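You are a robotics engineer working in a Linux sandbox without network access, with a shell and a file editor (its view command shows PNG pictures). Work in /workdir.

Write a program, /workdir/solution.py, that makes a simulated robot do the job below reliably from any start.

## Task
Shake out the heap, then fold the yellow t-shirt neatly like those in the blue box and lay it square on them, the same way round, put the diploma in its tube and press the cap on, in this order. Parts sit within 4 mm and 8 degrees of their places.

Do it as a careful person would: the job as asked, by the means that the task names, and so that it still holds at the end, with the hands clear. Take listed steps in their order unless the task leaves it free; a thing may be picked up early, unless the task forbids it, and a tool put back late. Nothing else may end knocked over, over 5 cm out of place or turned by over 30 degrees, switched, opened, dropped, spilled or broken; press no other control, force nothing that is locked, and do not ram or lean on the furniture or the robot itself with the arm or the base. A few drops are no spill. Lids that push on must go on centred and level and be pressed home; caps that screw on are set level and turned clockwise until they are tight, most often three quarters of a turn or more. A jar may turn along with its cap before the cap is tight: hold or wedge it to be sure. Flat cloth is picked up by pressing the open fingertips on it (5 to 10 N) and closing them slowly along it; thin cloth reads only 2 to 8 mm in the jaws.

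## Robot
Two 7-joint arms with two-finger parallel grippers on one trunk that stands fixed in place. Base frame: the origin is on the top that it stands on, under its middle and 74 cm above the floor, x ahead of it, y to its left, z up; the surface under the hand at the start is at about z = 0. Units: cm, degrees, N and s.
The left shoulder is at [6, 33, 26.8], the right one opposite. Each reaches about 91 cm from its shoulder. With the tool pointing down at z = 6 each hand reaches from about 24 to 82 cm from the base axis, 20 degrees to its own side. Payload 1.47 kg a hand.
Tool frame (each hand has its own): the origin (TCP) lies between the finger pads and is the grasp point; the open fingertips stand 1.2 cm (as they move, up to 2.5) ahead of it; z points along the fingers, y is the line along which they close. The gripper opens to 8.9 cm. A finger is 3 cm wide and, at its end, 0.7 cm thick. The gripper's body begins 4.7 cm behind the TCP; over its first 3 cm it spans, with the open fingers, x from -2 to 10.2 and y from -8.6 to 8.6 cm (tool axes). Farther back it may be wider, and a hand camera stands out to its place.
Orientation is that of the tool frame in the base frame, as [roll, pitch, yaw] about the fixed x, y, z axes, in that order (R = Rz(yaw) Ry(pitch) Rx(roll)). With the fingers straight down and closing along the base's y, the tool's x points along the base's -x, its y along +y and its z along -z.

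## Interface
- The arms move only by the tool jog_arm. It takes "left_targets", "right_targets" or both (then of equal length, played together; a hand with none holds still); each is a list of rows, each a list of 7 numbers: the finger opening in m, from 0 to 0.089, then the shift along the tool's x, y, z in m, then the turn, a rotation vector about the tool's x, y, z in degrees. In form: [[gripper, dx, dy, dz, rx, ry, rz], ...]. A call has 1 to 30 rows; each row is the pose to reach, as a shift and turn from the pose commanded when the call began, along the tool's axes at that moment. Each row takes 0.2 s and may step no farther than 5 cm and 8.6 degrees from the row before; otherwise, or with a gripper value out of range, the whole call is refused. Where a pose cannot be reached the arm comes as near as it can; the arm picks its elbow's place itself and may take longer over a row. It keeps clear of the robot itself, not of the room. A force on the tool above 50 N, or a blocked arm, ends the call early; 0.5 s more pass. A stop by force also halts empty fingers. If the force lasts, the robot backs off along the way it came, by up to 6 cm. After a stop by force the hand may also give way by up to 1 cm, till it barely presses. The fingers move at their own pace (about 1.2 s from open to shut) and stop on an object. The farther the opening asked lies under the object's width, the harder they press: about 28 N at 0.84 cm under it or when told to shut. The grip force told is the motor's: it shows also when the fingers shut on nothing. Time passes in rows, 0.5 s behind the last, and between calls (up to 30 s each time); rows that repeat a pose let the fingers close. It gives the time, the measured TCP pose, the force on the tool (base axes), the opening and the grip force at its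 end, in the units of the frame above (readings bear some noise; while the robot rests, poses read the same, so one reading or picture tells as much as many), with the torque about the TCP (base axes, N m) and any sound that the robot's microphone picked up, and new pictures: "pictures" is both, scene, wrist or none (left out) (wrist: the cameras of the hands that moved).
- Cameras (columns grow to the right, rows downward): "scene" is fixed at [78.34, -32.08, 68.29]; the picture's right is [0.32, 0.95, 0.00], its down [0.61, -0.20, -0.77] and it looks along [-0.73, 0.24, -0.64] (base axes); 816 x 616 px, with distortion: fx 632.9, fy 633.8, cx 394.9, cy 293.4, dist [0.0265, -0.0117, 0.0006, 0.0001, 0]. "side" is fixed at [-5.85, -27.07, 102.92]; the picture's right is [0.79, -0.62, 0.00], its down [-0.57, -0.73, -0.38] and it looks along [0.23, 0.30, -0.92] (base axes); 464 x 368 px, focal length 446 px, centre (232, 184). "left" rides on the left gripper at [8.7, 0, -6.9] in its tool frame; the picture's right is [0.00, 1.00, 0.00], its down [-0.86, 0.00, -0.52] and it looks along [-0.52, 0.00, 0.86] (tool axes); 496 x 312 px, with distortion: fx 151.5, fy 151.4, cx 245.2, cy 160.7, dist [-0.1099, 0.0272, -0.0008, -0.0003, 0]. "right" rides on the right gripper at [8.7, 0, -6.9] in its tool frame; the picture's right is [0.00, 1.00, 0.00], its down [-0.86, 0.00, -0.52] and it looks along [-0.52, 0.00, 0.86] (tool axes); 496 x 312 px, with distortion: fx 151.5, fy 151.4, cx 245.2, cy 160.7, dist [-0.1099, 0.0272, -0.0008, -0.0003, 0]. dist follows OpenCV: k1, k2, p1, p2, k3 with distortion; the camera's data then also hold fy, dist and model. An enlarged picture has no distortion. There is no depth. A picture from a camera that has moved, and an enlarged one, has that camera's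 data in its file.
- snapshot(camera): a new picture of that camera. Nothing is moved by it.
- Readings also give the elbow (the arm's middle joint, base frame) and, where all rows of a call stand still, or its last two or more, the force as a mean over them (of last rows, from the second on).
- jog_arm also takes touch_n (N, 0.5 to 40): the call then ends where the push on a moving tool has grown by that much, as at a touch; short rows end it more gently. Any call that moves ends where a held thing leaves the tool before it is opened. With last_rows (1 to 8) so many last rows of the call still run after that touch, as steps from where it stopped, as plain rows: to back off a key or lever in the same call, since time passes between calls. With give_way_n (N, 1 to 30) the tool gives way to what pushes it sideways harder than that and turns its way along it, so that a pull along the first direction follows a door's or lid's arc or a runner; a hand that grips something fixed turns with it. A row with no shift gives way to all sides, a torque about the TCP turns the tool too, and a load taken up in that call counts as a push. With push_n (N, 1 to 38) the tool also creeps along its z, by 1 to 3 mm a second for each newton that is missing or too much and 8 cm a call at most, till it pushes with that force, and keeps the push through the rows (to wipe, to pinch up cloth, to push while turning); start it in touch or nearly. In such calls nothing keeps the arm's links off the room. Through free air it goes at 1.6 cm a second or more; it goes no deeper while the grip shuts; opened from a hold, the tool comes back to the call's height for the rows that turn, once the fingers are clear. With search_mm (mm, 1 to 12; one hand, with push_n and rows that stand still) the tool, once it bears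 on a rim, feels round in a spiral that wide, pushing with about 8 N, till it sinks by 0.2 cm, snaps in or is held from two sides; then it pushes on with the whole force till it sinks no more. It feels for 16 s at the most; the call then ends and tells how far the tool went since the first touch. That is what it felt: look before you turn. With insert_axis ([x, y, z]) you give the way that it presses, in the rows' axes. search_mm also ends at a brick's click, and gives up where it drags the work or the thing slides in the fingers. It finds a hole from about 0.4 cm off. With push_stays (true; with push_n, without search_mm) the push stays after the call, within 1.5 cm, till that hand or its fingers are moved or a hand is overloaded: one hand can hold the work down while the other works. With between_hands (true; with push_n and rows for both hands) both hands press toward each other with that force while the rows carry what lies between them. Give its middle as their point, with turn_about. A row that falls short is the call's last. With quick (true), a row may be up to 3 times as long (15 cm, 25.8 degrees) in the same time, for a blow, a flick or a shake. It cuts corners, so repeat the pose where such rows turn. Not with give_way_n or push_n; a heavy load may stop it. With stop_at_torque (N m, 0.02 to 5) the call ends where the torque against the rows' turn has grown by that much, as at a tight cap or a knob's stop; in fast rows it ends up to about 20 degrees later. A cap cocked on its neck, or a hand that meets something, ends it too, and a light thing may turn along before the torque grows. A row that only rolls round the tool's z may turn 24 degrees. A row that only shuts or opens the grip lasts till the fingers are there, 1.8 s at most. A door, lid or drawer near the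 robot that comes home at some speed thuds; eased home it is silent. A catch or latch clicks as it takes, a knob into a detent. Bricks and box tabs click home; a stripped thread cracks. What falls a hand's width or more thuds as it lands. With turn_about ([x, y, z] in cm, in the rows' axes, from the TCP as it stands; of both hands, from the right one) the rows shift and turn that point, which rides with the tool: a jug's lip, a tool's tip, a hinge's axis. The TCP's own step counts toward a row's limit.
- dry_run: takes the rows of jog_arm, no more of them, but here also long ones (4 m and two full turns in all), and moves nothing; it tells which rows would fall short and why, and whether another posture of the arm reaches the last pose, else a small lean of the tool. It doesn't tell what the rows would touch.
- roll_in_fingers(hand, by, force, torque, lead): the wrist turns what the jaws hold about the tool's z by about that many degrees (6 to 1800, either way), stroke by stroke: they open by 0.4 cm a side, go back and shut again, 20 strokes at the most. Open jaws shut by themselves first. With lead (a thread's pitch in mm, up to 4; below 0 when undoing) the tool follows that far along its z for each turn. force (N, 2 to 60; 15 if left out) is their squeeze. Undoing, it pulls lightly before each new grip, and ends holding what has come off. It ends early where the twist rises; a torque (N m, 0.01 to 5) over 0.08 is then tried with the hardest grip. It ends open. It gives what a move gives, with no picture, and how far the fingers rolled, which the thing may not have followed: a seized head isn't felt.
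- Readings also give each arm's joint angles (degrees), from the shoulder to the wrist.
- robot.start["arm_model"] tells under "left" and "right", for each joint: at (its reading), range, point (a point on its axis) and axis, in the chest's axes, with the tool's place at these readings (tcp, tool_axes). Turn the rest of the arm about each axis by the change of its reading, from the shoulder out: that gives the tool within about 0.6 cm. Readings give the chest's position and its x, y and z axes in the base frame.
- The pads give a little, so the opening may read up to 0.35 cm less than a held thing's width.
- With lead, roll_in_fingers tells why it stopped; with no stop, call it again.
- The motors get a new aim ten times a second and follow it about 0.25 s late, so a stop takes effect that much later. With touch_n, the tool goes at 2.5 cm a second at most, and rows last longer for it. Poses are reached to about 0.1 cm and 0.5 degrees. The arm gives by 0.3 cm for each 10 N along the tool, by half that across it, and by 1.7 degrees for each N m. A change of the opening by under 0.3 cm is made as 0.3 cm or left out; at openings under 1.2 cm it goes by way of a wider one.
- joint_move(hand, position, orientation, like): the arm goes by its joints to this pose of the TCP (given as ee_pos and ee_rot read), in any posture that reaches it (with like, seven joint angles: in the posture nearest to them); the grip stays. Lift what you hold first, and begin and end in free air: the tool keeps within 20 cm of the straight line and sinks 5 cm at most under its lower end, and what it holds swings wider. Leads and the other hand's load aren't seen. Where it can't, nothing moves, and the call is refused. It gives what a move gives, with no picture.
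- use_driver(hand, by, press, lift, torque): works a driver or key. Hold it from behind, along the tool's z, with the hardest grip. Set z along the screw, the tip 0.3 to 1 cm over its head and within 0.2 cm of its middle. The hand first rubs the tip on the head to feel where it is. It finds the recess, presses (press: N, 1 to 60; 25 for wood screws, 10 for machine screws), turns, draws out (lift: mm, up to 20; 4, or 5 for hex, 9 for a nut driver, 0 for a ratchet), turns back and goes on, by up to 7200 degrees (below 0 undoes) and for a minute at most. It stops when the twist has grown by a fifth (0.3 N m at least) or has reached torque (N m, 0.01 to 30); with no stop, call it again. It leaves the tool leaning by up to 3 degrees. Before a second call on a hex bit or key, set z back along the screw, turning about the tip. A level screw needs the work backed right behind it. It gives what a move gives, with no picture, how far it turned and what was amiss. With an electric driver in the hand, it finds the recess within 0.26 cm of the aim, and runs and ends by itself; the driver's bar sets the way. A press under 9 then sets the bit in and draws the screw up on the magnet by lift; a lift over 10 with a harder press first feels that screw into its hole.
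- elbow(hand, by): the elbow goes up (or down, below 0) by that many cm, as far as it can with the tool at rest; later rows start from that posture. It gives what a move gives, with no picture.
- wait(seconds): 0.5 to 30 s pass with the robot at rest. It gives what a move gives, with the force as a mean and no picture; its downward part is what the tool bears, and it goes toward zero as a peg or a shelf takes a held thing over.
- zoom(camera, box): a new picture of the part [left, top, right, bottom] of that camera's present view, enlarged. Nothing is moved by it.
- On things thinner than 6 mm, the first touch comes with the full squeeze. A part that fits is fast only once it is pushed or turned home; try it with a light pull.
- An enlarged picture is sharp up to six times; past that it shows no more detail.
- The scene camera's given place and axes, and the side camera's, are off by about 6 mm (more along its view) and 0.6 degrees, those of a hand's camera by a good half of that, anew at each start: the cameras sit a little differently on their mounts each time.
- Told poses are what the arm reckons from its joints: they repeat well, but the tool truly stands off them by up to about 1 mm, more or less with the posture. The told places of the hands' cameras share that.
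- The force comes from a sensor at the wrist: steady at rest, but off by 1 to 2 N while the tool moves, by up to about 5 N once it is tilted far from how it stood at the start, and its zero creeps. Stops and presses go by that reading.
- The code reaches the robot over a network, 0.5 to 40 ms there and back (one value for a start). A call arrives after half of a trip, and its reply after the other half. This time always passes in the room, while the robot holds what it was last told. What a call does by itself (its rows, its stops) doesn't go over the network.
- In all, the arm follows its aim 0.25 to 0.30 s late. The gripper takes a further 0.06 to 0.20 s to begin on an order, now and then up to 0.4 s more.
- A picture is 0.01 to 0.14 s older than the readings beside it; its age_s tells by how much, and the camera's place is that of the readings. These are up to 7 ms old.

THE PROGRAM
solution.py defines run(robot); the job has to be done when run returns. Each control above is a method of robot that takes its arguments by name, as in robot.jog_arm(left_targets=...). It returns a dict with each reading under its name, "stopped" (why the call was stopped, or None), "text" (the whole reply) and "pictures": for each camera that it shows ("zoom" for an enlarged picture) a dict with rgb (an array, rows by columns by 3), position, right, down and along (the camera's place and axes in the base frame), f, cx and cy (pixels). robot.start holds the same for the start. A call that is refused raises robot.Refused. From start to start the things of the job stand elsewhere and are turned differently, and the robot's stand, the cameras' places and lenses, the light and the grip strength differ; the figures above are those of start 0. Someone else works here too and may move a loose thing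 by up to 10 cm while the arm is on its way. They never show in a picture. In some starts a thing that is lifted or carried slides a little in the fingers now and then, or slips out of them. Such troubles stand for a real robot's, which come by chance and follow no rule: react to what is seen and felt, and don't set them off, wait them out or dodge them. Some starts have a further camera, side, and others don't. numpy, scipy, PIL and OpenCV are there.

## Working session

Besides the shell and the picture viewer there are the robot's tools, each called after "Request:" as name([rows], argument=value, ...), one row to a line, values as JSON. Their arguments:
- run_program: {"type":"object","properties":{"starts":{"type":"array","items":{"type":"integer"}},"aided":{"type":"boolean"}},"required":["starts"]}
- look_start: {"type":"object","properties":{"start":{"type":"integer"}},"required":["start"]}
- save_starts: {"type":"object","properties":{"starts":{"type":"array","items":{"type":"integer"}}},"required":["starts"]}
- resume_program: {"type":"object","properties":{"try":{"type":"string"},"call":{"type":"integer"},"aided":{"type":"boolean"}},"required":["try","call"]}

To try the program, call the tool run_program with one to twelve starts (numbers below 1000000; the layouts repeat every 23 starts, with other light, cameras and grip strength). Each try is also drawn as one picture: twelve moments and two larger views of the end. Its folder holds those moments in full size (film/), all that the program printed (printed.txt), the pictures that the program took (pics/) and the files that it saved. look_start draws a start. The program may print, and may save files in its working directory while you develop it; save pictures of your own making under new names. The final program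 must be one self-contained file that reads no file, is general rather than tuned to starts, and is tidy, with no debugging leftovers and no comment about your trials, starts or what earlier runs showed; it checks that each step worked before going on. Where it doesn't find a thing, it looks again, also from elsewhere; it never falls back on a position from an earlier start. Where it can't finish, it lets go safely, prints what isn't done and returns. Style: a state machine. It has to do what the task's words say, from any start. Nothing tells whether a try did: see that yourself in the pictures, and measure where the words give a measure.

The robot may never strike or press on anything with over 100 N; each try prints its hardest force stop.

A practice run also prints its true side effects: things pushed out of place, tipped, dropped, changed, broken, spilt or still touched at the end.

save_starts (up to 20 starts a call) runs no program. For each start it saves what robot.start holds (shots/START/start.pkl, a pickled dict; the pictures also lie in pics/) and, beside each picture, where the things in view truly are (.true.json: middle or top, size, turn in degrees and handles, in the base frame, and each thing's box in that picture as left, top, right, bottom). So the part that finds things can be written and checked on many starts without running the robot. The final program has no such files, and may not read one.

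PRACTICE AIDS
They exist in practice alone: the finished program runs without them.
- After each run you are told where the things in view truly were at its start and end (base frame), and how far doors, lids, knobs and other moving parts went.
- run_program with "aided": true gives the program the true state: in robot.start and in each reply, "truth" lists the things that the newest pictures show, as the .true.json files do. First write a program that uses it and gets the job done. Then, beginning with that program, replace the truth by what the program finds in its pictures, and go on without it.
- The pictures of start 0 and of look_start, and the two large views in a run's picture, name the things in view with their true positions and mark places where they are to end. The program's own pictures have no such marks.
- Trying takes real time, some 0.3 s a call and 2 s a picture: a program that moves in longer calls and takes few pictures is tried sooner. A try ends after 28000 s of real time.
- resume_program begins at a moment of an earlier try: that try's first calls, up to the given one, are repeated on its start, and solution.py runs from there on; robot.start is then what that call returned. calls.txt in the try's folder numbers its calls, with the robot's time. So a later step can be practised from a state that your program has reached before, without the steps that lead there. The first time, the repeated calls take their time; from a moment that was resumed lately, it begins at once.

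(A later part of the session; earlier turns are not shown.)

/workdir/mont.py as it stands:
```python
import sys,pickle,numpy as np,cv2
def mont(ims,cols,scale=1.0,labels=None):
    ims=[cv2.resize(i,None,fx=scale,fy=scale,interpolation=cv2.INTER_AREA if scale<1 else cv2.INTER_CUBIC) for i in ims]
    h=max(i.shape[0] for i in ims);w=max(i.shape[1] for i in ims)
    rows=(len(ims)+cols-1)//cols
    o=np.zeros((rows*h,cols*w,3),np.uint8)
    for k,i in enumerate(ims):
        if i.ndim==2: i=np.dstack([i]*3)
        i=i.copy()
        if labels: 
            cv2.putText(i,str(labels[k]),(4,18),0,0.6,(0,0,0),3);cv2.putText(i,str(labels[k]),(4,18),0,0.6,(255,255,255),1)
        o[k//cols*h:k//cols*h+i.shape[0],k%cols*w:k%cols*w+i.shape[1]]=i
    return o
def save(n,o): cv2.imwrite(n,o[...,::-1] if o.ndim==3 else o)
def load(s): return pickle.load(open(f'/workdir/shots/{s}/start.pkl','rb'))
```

View /workdir/v/m0.png

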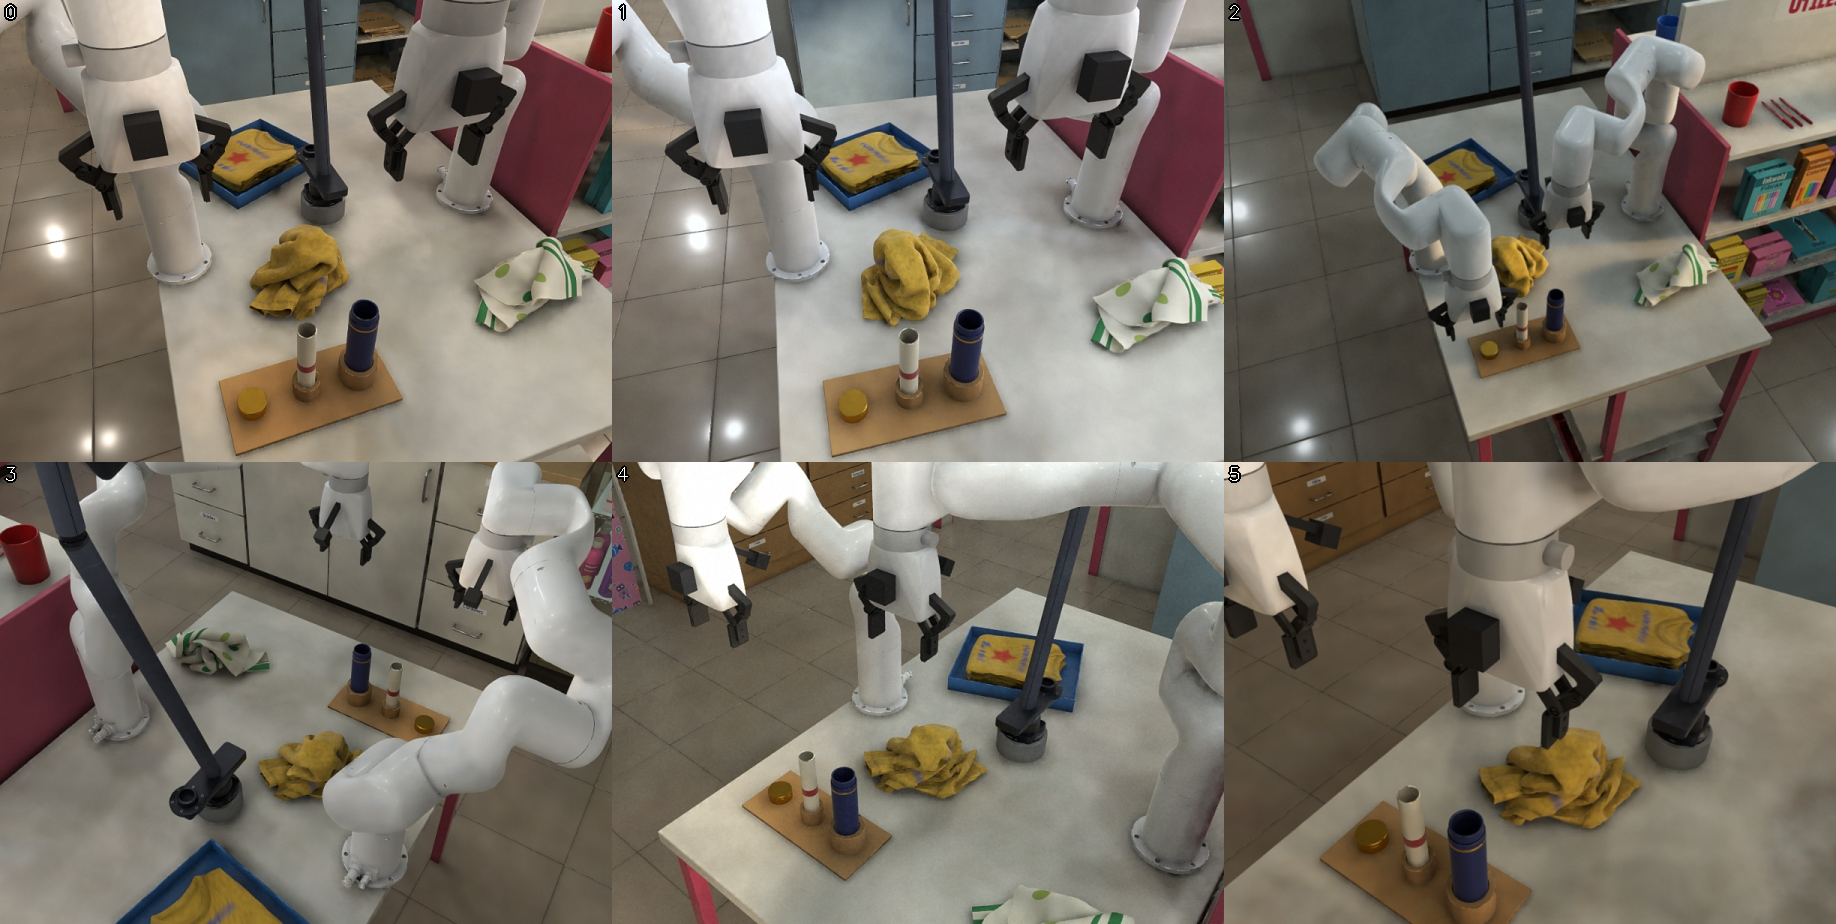

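View /workdir/v/m1.png

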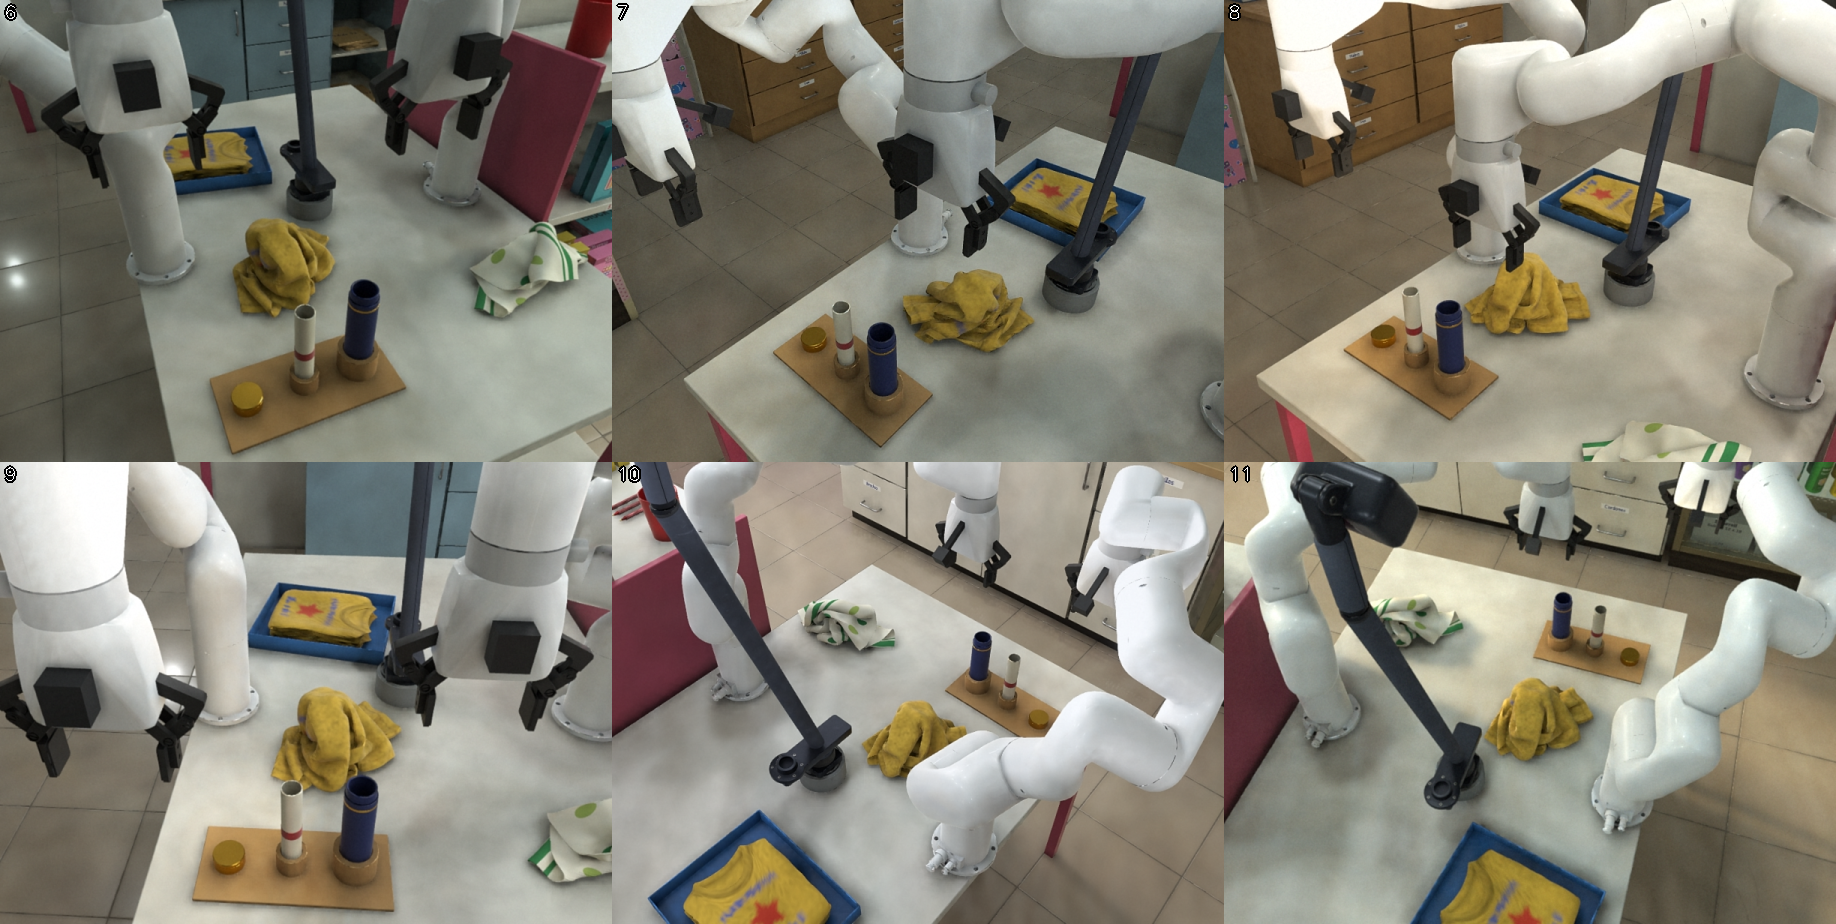

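View /workdir/v/m2.png

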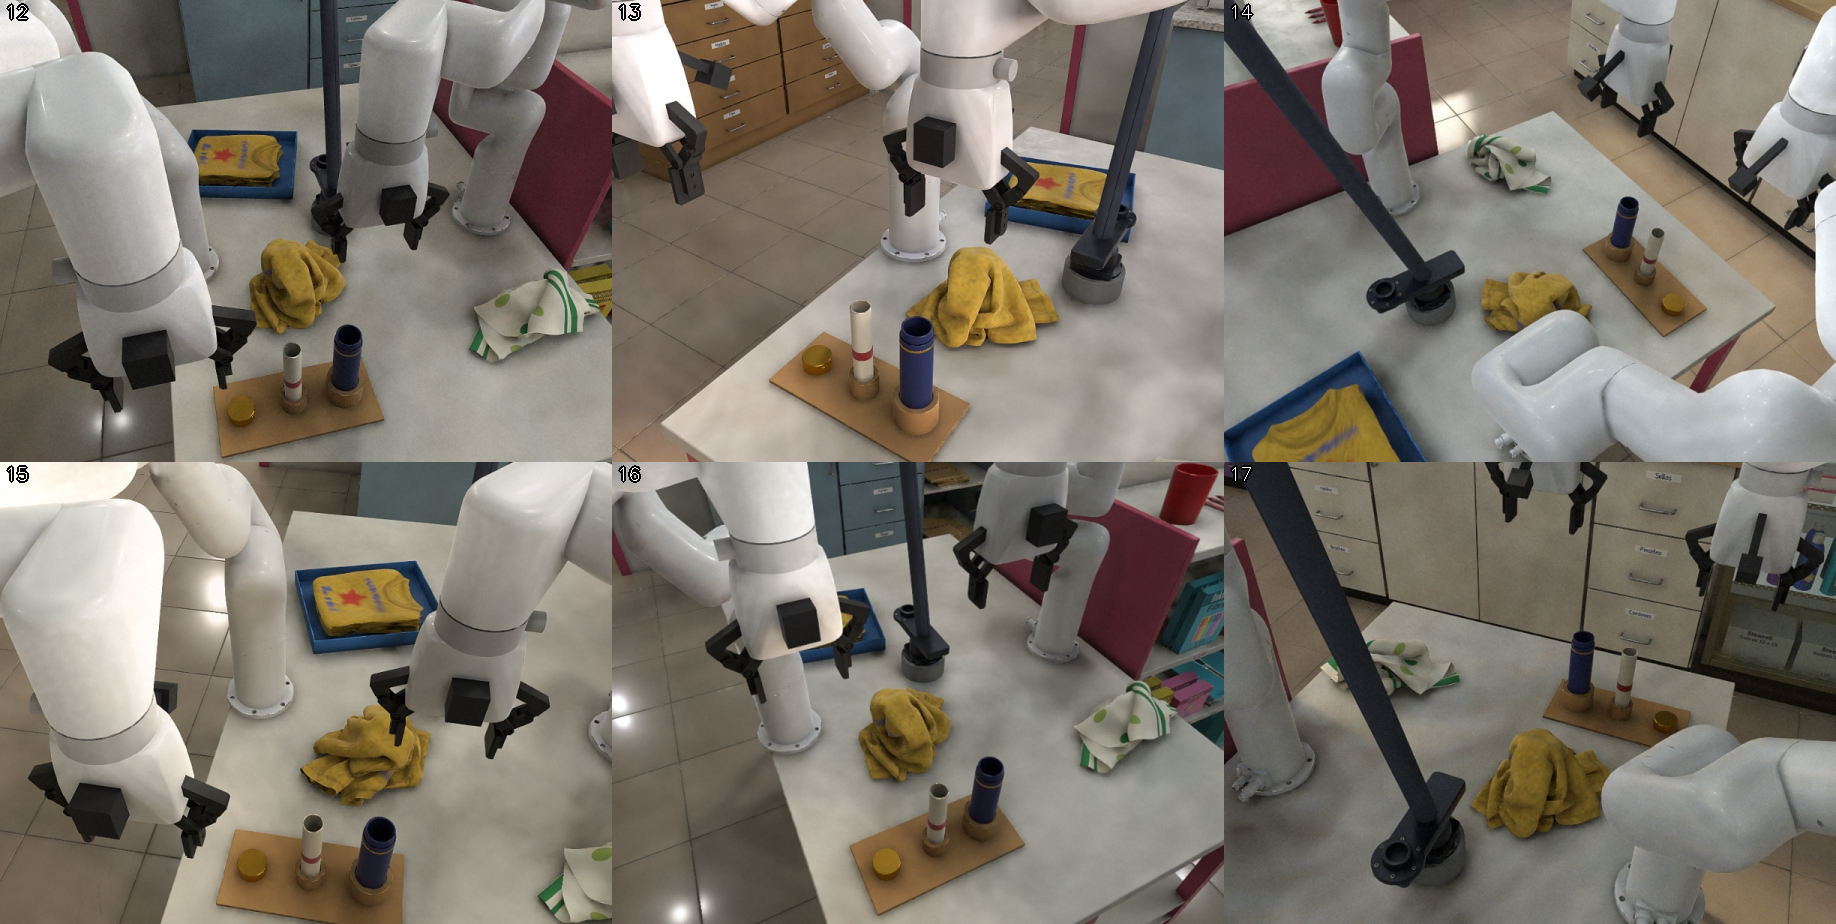

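View /workdir/v/m3.png

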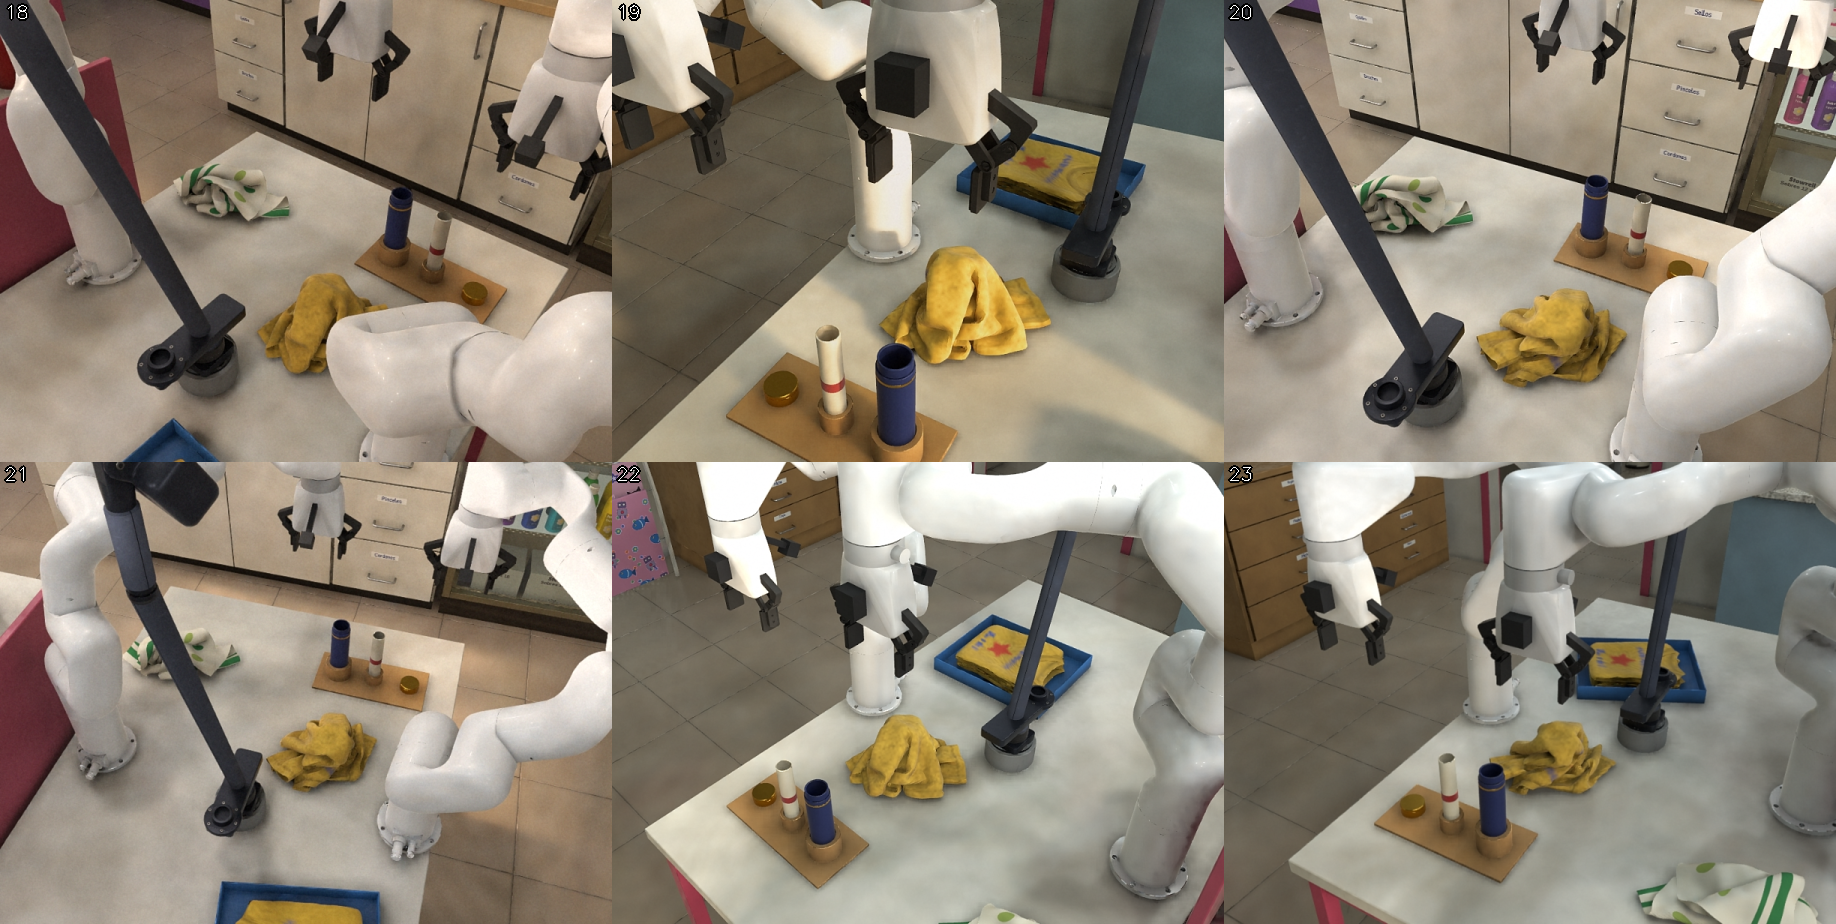

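```bash
cd /workdir && python3 -c "
from mont import *
import json,glob
for s in range(40):
    th={}
    for f in glob.glob(f'shots/{s}/pics/*.true.json'):
        for t in json.load(open(f))['things']: th[t['name']]=t
    d=load(s)
    t=th['yellow t-shirt']
    b=th['diploma board']
    print(s,t['centre'],t['top_z'],t['lies_open'],'neck',t['neck'],'| board',b['centre'],b['yaw'],'tube',th['blue diploma tube']['centre'][:2],'cap',th['gold tube cap']['centre'][:2],[n for n in th if n not in ('yellow t-shirt','diploma board','blue diploma tube','gold tube cap','rolled diploma')])
for s in range(24):
    d=load(s)
    p=d['pictures']
    print(s,p['scene']['position'],p['scene']['f'],p['side']['position'] if 'side' in p else None,p['side']['f'],p['left']['f'],p['left']['rgb'].shape,p['scene']['rgb'].shape,d['left_ee_pos'],d['right_ee_pos'])
"
```

```text
0 [17.8, -11.0, 3.2] 11.1 0.2 neck [26.2, -13.2, 0.5] | board [41.0, -17.9, 2.3] 0.0 tube [41.0, -9.9] cap [41.0, -26.9] []
1 [17.2, -12.8, 3.2] 11.1 0.2 neck [8.8, -10.6, 0.5] | board [41.0, -17.9, 2.3] 0.0 tube [41.0, -9.9] cap [41.0, -26.9] []
2 [17.2, -12.8, 3.2] 11.1 0.2 neck [8.8, -10.6, 0.5] | board [41.0, -17.9, 2.3] 0.0 tube [41.0, -9.9] cap [41.0, -26.9] []
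3 [17.2, -12.8, 3.2] 11.1 0.2 neck [8.8, -10.6, 0.5] | board [41.0, -17.9, 2.3] 0.0 tube [41.0, -9.9] cap [41.0, -26.9] []
4 [17.8, -11.0, 3.2] 11.1 0.2 neck [26.2, -13.2, 0.5] | board [41.0, -17.9, 2.3] 0.0 tube [41.0, -9.9] cap [41.0, -26.9] []
5 [17.8, -11.0, 3.2] 11.1 0.2 neck [26.2, -13.2, 0.5] | board [41.0, -17.9, 2.3] 0.0 tube [41.0, -9.9] cap [41.0, -26.9] []
6 [17.2, -12.8, 3.2] 11.1 0.2 neck [8.8, -10.6, 0.5] | board [41.0, -17.9, 2.3] 0.0 tube [41.0, -9.9] cap [41.0, -26.9] []
7 [17.8, -11.0, 3.2] 11.1 0.2 neck [26.2, -13.2, 0.5] | board [41.0, -17.9, 2.3] 0.0 tube [41.0, -9.9] cap [41.0, -26.9] []
8 [17.2, -12.8, 3.2] 11.1 0.2 neck [8.8, -10.6, 0.5] | board [41.0, -17.9, 2.3] 0.0 tube [41.0, -9.9] cap [41.0, -26.9] ['tea towel']
9 [17.2, -12.8, 3.2] 11.1 0.2 neck [8.8, -10.6, 0.5] | board [41.0, -17.9, 2.3] 0.0 tube [41.0, -9.9] cap [41.0, -26.9] ['tea towel']
10 [17.8, -11.0, 3.2] 11.1 0.2 neck [26.2, -13.2, 0.5] | board [41.0, -17.9, 2.3] 0.0 tube [41.0, -9.9] cap [41.0, -26.9] []
11 [17.8, -11.0, 3.2] 11.1 0.2 neck [26.2, -13.2, 0.5] | board [41.0, -17.9, 2.3] 0.0 tube [41.0, -9.9] cap [41.0, -26.9] []
12 [17.2, -12.8, 3.2] 11.1 0.2 neck [8.8, -10.6, 0.5] | board [41.0, -17.9, 2.3] 0.0 tube [41.0, -9.9] cap [41.0, -26.9] []
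13 [17.2, -12.8, 3.2] 11.1 0.2 neck [8.8, -10.6, 0.5] | board [41.0, -17.9, 2.3] 0.0 tube [41.0, -9.9] cap [41.0, -26.9] []
14 [17.2, -12.8, 3.2] 11.1 0.2 neck [8.8, -10.6, 0.5] | board [41.0, -17.9, 2.3] 0.0 tube [41.0, -9.9] cap [41.0, -26.9] []
15 [17.8, -11.0, 3.2] 11.1 0.2 neck [26.2, -13.2, 0.5] | board [41.0, -17.9, 2.3] 0.0 tube [41.0, -9.9] cap [41.0, -26.9] []
16 [17.2, -12.8, 3.2] 11.1 0.2 neck [8.8, -10.6, 0.5] | board [41.0, -17.9, 2.3] 0.0 tube [41.0, -9.9] cap [41.0, -26.9] []
17 [17.8, -11.0, 3.2] 11.1 0.2 neck [26.2, -13.2, 0.5] | board [41.0, -17.9, 2.3] 0.0 tube [41.0, -9.9] cap [41.0, -26.9] []
18 [17.8, -11.0, 3.2] 11.1 0.2 neck [26.2, -13.2, 0.5] | board [41.0, -17.9, 2.3] 0.0 tube [41.0, -9.9] cap [41.0, -26.9] []
19 [17.2, -12.8, 3.2] 11.1 0.2 neck [8.8, -10.6, 0.5] | board [41.0, -17.9, 2.3] 0.0 tube [41.0, -9.9] cap [41.0, -26.9] []
20 [17.2, -12.8, 3.2] 11.1 0.2 neck [8.8, -10.6, 0.5] | board [41.0, -17.9, 2.3] 0.0 tube [41.0, -9.9] cap [41.0, -26.9] []
21 [17.2, -12.8, 3.2] 11.1 0.2 neck [8.8, -10.6, 0.5] | board [41.0, -17.9, 2.3] 0.0 tube [41.0, -9.9] cap [41.0, -26.9] []
22 [17.2, -12.8, 3.2] 11.1 0.2 neck [8.8, -10.6, 0.5] | board [41.0, -17.9, 2.3] 0.0 tube [41.0, -9.9] cap [41.0, -26.9] []
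23 [17.8, -11.0, 3.2] 11.1 0.2 neck [26.2, -13.2, 0.5] | board [41.0, -17.9, 2.3] 0.0 tube [41.0, -9.9] cap [41.0, -26.9] ['tea towel']
24 [17.2, -12.8, 3.2] 11.1 0.2 neck [8.8, -10.6, 0.5] | board [41.0, -17.9, 2.3] 0.0 tube [41.0, -9.9] cap [41.0, -26.9] []
25 [17.2, -12.8, 3.2] 11.1 0.2 neck [8.8, -10.6, 0.5] | board [41.0, -17.9, 2.3] 0.0 tube [41.0, -9.9] cap [41.0, -26.9] []
26 [17.2, -12.8, 3.2] 11.1 0.2 neck [8.8, -10.6, 0.5] | board [41.0, -17.9, 2.3] 0.0 tube [41.0, -9.9] cap [41.0, -26.9] []
27 [17.8, -11.0, 3.2] 11.1 0.2 neck [26.2, -13.2, 0.5] | board [41.0, -17.9, 2.3] 0.0 tube [41.0, -9.9] cap [41.0, -26.9] []
28 [17.8, -11.0, 3.2] 11.1 0.2 neck [26.2, -13.2, 0.5] | board [41.0, -17.9, 2.3] 0.0 tube [41.0, -9.9] cap [41.0, -26.9] []
29 [17.2, -12.8, 3.2] 11.1 0.2 neck [8.8, -10.6, 0.5] | board [41.0, -17.9, 2.3] 0.0 tube [41.0, -9.9] cap [41.0, -26.9] []
30 [17.8, -11.0, 3.2] 11.1 0.2 neck [26.2, -13.2, 0.5] | board [41.0, -17.9, 2.3] 0.0 tube [41.0, -9.9] cap [41.0, -26.9] []
31 [17.2, -12.8, 3.2] 11.1 0.2 neck [8.8, -10.6, 0.5] | board [41.0, -17.9, 2.3] 0.0 tube [41.0, -9.9] cap [41.0, -26.9] []
32 [17.2, -12.8, 3.2] 11.1 0.2 neck [8.8, -10.6, 0.5] | board [41.0, -17.9, 2.3] 0.0 tube [41.0, -9.9] cap [41.0, -26.9] []
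33 [17.8, -11.0, 3.2] 11.1 0.2 neck [26.2, -13.2, 0.5] | board [41.0, -17.9, 2.3] 0.0 tube [41.0, -9.9] cap [41.0, -26.9] []
34 [17.8, -11.0, 3.2] 11.1 0.2 neck [26.2, -13.2, 0.5] | board [41.0, -17.9, 2.3] 0.0 tube [41.0, -9.9] cap [41.0, -26.9] []
35 [17.2, -12.8, 3.2] 11.1 0.2 neck [8.8, -10.6, 0.5] | board [41.0, -17.9, 2.3] 0.0 tube [41.0, -9.9] cap [41.0, -26.9] []
36 [17.2, -12.8, 3.2] 11.1 0.2 neck [8.8, -10.6, 0.5] | board [41.0, -17.9, 2.3] 0.0 tube [41.0, -9.9] cap [41.0, -26.9] []
37 [17.2, -12.8, 3.2] 11.1 0.2 neck [8.8, -10.6, 0.5] | board [41.0, -17.9, 2.3] 0.0 tube [41.0, -9.9] cap [41.0, -26.9] ['tea towel']
38 [17.8, -11.0, 3.2] 11.1 0.2 neck [26.2, -13.2, 0.5] | board [41.0, -17.9, 2.3] 0.0 tube [41.0, -9.9] cap [41.0, -26.9] []
39 [17.2, -12.8, 3.2] 11.1 0.2 neck [8.8, -10.6, 0.5] | board [41.0, -17.9, 2.3] 0.0 tube [41.0, -9.9] cap [41.0, -26.9] ['tea towel']
0 [ 78.34 -32.08  68.29] 632.9 [ -5.85 -27.07 102.92] 446.2 151.5 (312, 496, 3) (616, 816, 3) [39.07, -2.56, 38.03] [32.71, -32.98, 35.66]
1 [ 79.68 -27.36  67.83] 636.9 [-18.33 -27.61  99.12] 433.2 151.5 (312, 496, 3) (616, 816, 3) [39.2, -1.11, 40.54] [32.69, -33.01, 35.73]
2 [128.73 -49.56 135.41] 851.0 [ -7.14 -15.75 106.64] 325.7 151.5 (312, 496, 3) (616, 816, 3) [38.47, -7.32, 32.71] [54.98, -32.97, 32.73]
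3 [-55.15 -55.22 110.13] 851.0 [  2.76 -24.95 104.11] 403.1 151.5 (312, 496, 3) (616, 816, 3) [46.23, -1.4, 35.82] [43.4, -32.93, 35.69]
4 [92.01 44.05 86.17] 851.0 [-10.89 -20.31 102.86] 363.5 151.5 (312, 496, 3) (616, 816, 3) [31.55, -5.67, 38.64] [43.37, -32.98, 35.74]
5 [72.33 17.69 68.32] 795.6 [ 16.23 -24.43 104.76] 385.6 151.5 (312, 496, 3) (616, 816, 3) [38.72, -5.85, 32.81] [43.36, -32.99, 32.85]
6 [ 80.83 -35.81  62.71] 653.9 [-19.83 -12.91  99.57] 328.8 151.5 (312, 496, 3) (616, 816, 3) [39.13, -2.0, 36.42] [32.68, -33.0, 35.66]
7 [75.91 27.2  73.23] 713.3 [-21.13 -26.37 139.28] 505.5 151.5 (312, 496, 3) (616, 816, 3) [39.13, -1.93, 38.46] [54.93, -33.05, 35.64]
8 [96.26 46.33 78.08] 851.0 [ -4.58  -1.89 103.44] 470.2 151.5 (312, 496, 3) (616, 816, 3) [39.04, -3.22, 28.83] [43.38, -33.01, 35.68]
9 [ 91.27 -15.33  69.02] 787.1 [-12.31 -11.22 104.92] 321.8 151.5 (312, 496, 3) (616, 816, 3) [46.35, -0.24, 32.8] [54.96, -33.03, 32.74]
10 [-47.81 -64.38 112.03] 851.0 [-15.71 -14.15 101.03] 352.4 151.5 (312, 496, 3) (616, 816, 3) [38.63, -6.54, 34.15] [43.35, -33.01, 34.12]
11 [-53.03 -30.07 121.99] 851.0 [ 42.19 -29.38 105.04] 387.7 151.5 (312, 496, 3) (616, 816, 3) [38.73, -6.06, 32.53] [54.99, -33.07, 32.67]
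12 [ 83.82 -27.05  79.09] 695.8 [ -2.89 -16.8  108.55] 324.1 151.5 (312, 496, 3) (616, 816, 3) [38.61, -6.49, 32.06] [54.96, -33.0, 35.7]
13 [87.33 18.76 64.29] 786.2 [ -9.83 -12.12 106.63] 443.7 151.5 (312, 496, 3) (616, 816, 3) [38.47, -7.09, 31.53] [54.96, -33.06, 35.7]
14 [-16.29 -57.4   88.95] 677.3 [ -6.58   7.22 101.04] 314.1 151.5 (312, 496, 3) (616, 816, 3) [38.57, -6.9, 36.88] [43.4, -33.02, 35.72]
15 [ 81.9  -14.39  81.49] 793.0 [ -1.65 -11.45 108.09] 317.3 151.5 (312, 496, 3) (616, 816, 3) [38.81, -5.18, 33.21] [54.96, -33.01, 33.22]
16 [ 74.27 -39.57  70.57] 628.4 [-29.17 -40.53 130.48] 505.5 151.5 (312, 496, 3) (616, 816, 3) [31.71, -4.43, 39.75] [32.68, -32.99, 35.68]
17 [-46.75 -31.3   80.  ] 813.8 [ 19.64 -19.06 105.  ] 428.3 151.5 (312, 496, 3) (616, 816, 3) [31.77, -4.37, 41.83] [32.75, -33.05, 35.77]
18 [-37.71 -47.06  81.69] 793.1 [-19.76  20.99 130.68] 505.5 151.5 (312, 496, 3) (616, 816, 3) [31.91, -3.47, 39.97] [32.69, -32.99, 35.69]
19 [78.1  13.66 63.78] 822.8 [ -7.02 -19.36 103.85] 391.3 151.5 (312, 496, 3) (616, 816, 3) [38.43, -7.68, 36.73] [43.43, -32.97, 35.74]
20 [-43.8  -35.79  82.26] 840.7 [-23.69 -23.79 137.9 ] 505.5 151.5 (312, 496, 3) (616, 816, 3) [46.18, -1.74, 33.32] [54.96, -33.06, 33.29]
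21 [-59.67 -29.52 114.37] 851.0 [ -0.8  -36.77 101.16] 371.4 151.5 (312, 496, 3) (616, 816, 3) [46.18, -2.88, 32.08] [43.39, -33.02, 32.13]
22 [81.17 48.39 93.54] 851.0 [ -5.74 -11.46 103.74] 321.2 151.5 (312, 496, 3) (616, 816, 3) [31.83, -3.73, 41.3] [32.68, -32.98, 35.73]
23 [103.69  33.22  77.91] 851.0 [ -9.92   1.13 101.15] 490.8 151.5 (312, 496, 3) (616, 816, 3) [39.02, -3.51, 32.85] [43.4, -33.02, 32.78]
```

```bash
cd /workdir && python3 -c "
from mont import *
ss=range(0,20)
save('v/m0.png',mont([load(s)['pictures']['side']['rgb'] for s in ss],5,0.8,list(ss)))
"
```

```text
(no output)
```

View /workdir/v/m0.png

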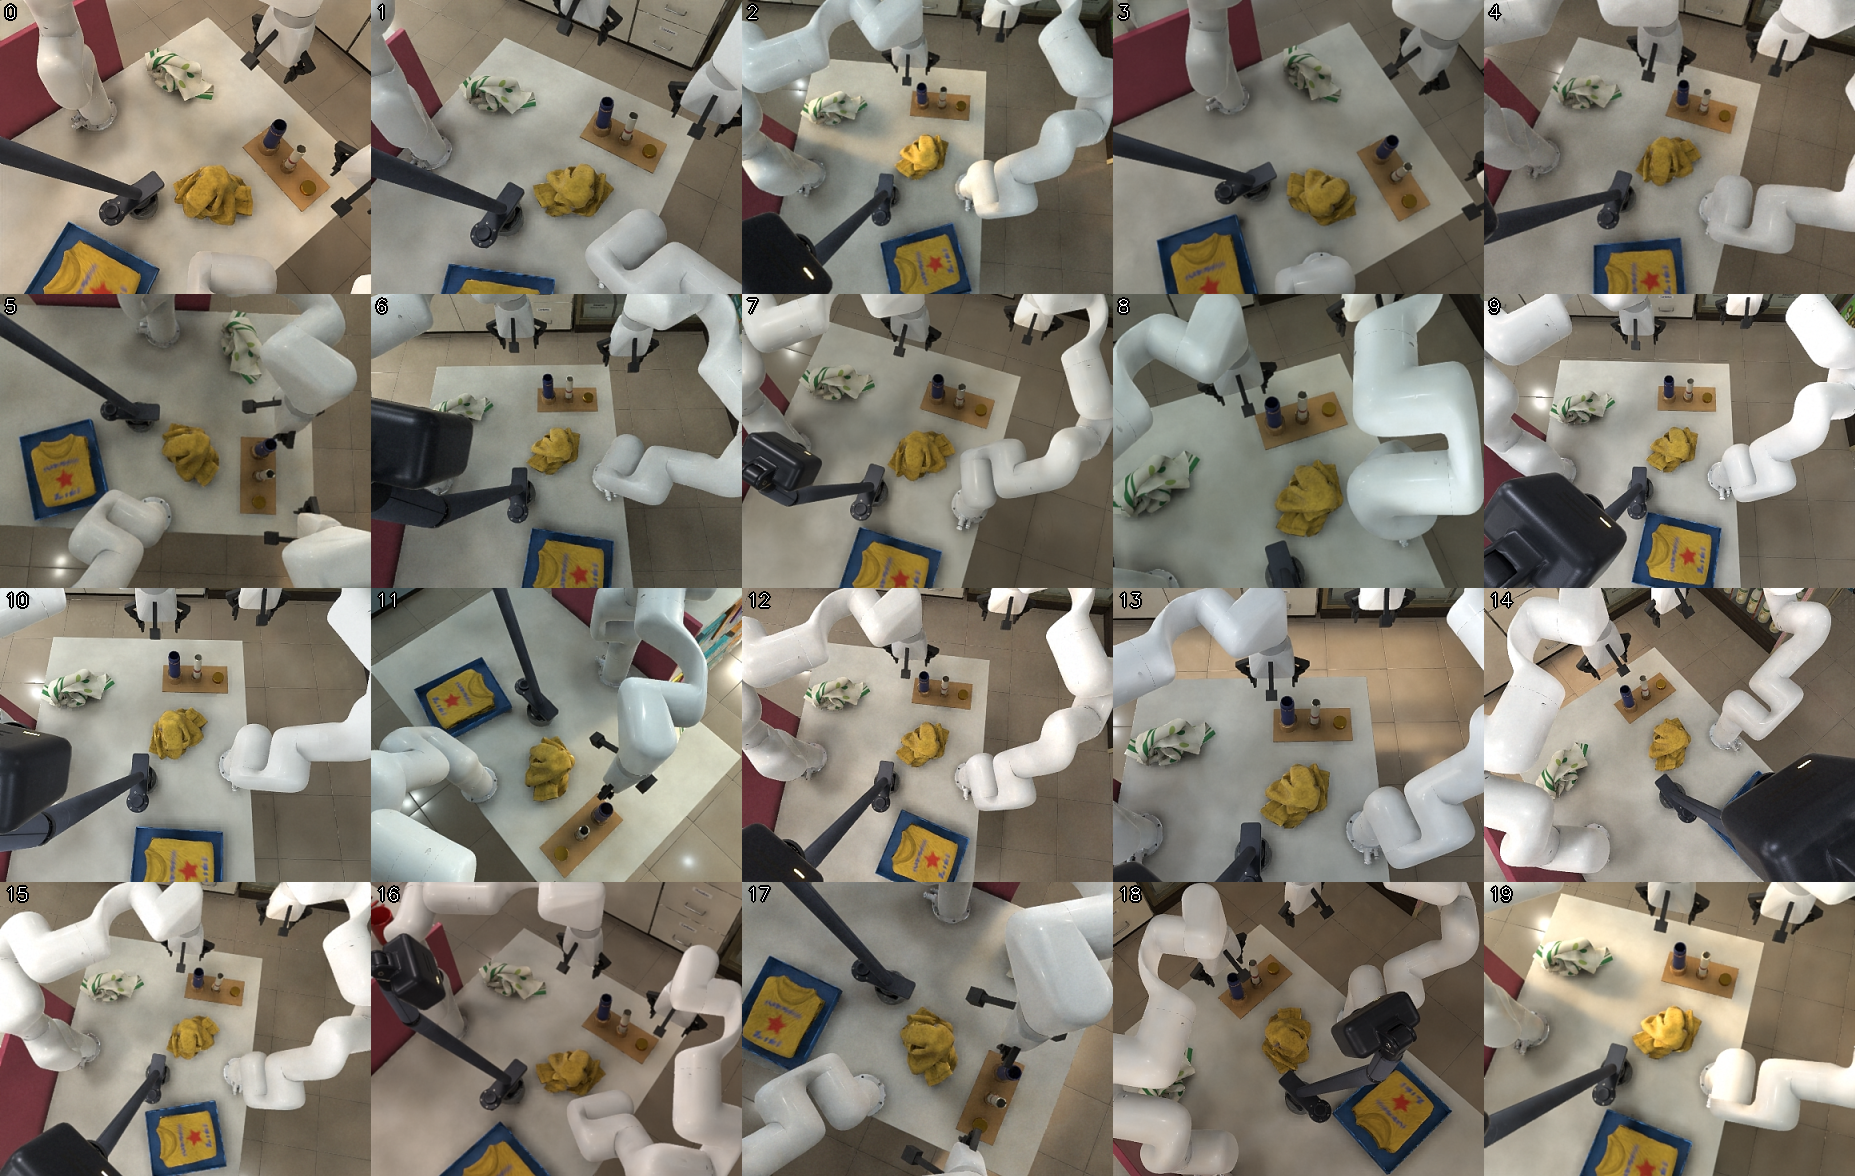

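Request:
look_start(start=9)

```text
clock: 0.0
left_ee_pos: [46.35, -0.24, 32.8]
left_ee_rot: [180.0, 0.1, 180.0]
left_force: [0.0, 0.0, 0.0]
left_torque: [0.0, 0.0, 0.0]
left_width: 8.88
left_grasp_force: 0.1
left_joint angles: [28.3, 9.0, 12.6, 89.8, -2.0, 81.3, -139.0]
left_elbow: [13.9, 27.52, 54.89]
right_ee_pos: [54.96, -33.03, 32.74]
right_ee_rot: [180.0, 0.1, 179.9]
right_force: [0.0, 0.0, 0.0]
right_torque: [0.0, 0.0, 0.0]
right_width: 8.88
right_grasp_force: 0.1
right_joint angles: [103.3, -26.9, -85.8, 97.0, -26.9, 85.6, -159.8]
right_elbow: [13.98, -44.32, 53.09]
chest position: [-0.03, 0.09, 26.8]
chest axes: [[1.0, 0.0001, 0.0], [-0.0001, 1.0, 0.0], [0.0, 0.0, 1.0]]
pictures: runs/003_start9/pics/000_scene.png, runs/003_start9/pics/000_right.png, runs/003_start9/pics/000_left.png, runs/003_start9/pics/000_side.png
```

```bash
cd /workdir && cat >> mont.py <<'E'
def project(p,P):
    P=np.asarray(P,float)-p['position']
    x=P@p['right'];y=P@p['down'];z=P@p['along']
    z=np.where(z<1e-3,1e-3,z)
    x=x/z;y=y/z
    if p.get('dist') is not None:
        k1,k2,p1,p2,k3=p['dist'];r=x*x+y*y
        g=1+k1*r+k2*r*r+k3*r**3
        x,y=x*g+2*p1*x*y+p2*(r+2*x*x),y*g+p1*(r+2*y*y)+2*p2*x*y
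    return np.stack([x*p['f']+p['cx'],y*p.get('fy',p['f'])+p['cy']],-1)
def ortho(p,x0=-55,x1=60,y0=-50,y1=55,s=8,z=0,grid=True):
    xs=np.arange(x1,x0,-1/s);ys=np.arange(y1,y0,-1/s)
    X,Y=np.meshgrid(xs,ys,indexing='ij')
    uv=project(p,np.stack([X,Y,X*0+z],-1)).astype(np.float32)
    o=cv2.remap(p['rgb'],uv[...,0],uv[...,1],cv2.INTER_CUBIC)
    if grid:
        for x in range(-100,100,10):
            for y in range(-100,100,10):
                c=(int((y1-y)*s),int((x1-x)*s))
                cv2.drawMarker(o,c,(255,0,255),cv2.MARKER_CROSS,7)
            cv2.putText(o,str(x),(2,int((x1-x)*s)+4),0,0.4,(255,0,255),1)
            cv2.putText(o,str(x),(int((y1-x)*s)-8,12),0,0.4,(255,0,255),1)
    return o
import json
def loadpic(f):
    f=f.replace('.png','').replace('.json','')
    p=json.load(open(f+'.json'))
    for k in ('position','right','down','along'): p[k]=np.array(p[k],float)
    p['rgb']=np.ascontiguousarray(cv2.imread(f+'.png')[...,::-1])
    return p
E
python3 -c "
from mont import *
save('v/m0.png',mont([ortho(load(7)['pictures']['side']),ortho(load(2)['pictures']['scene'])],2))
"
```

```text
(no output)
```

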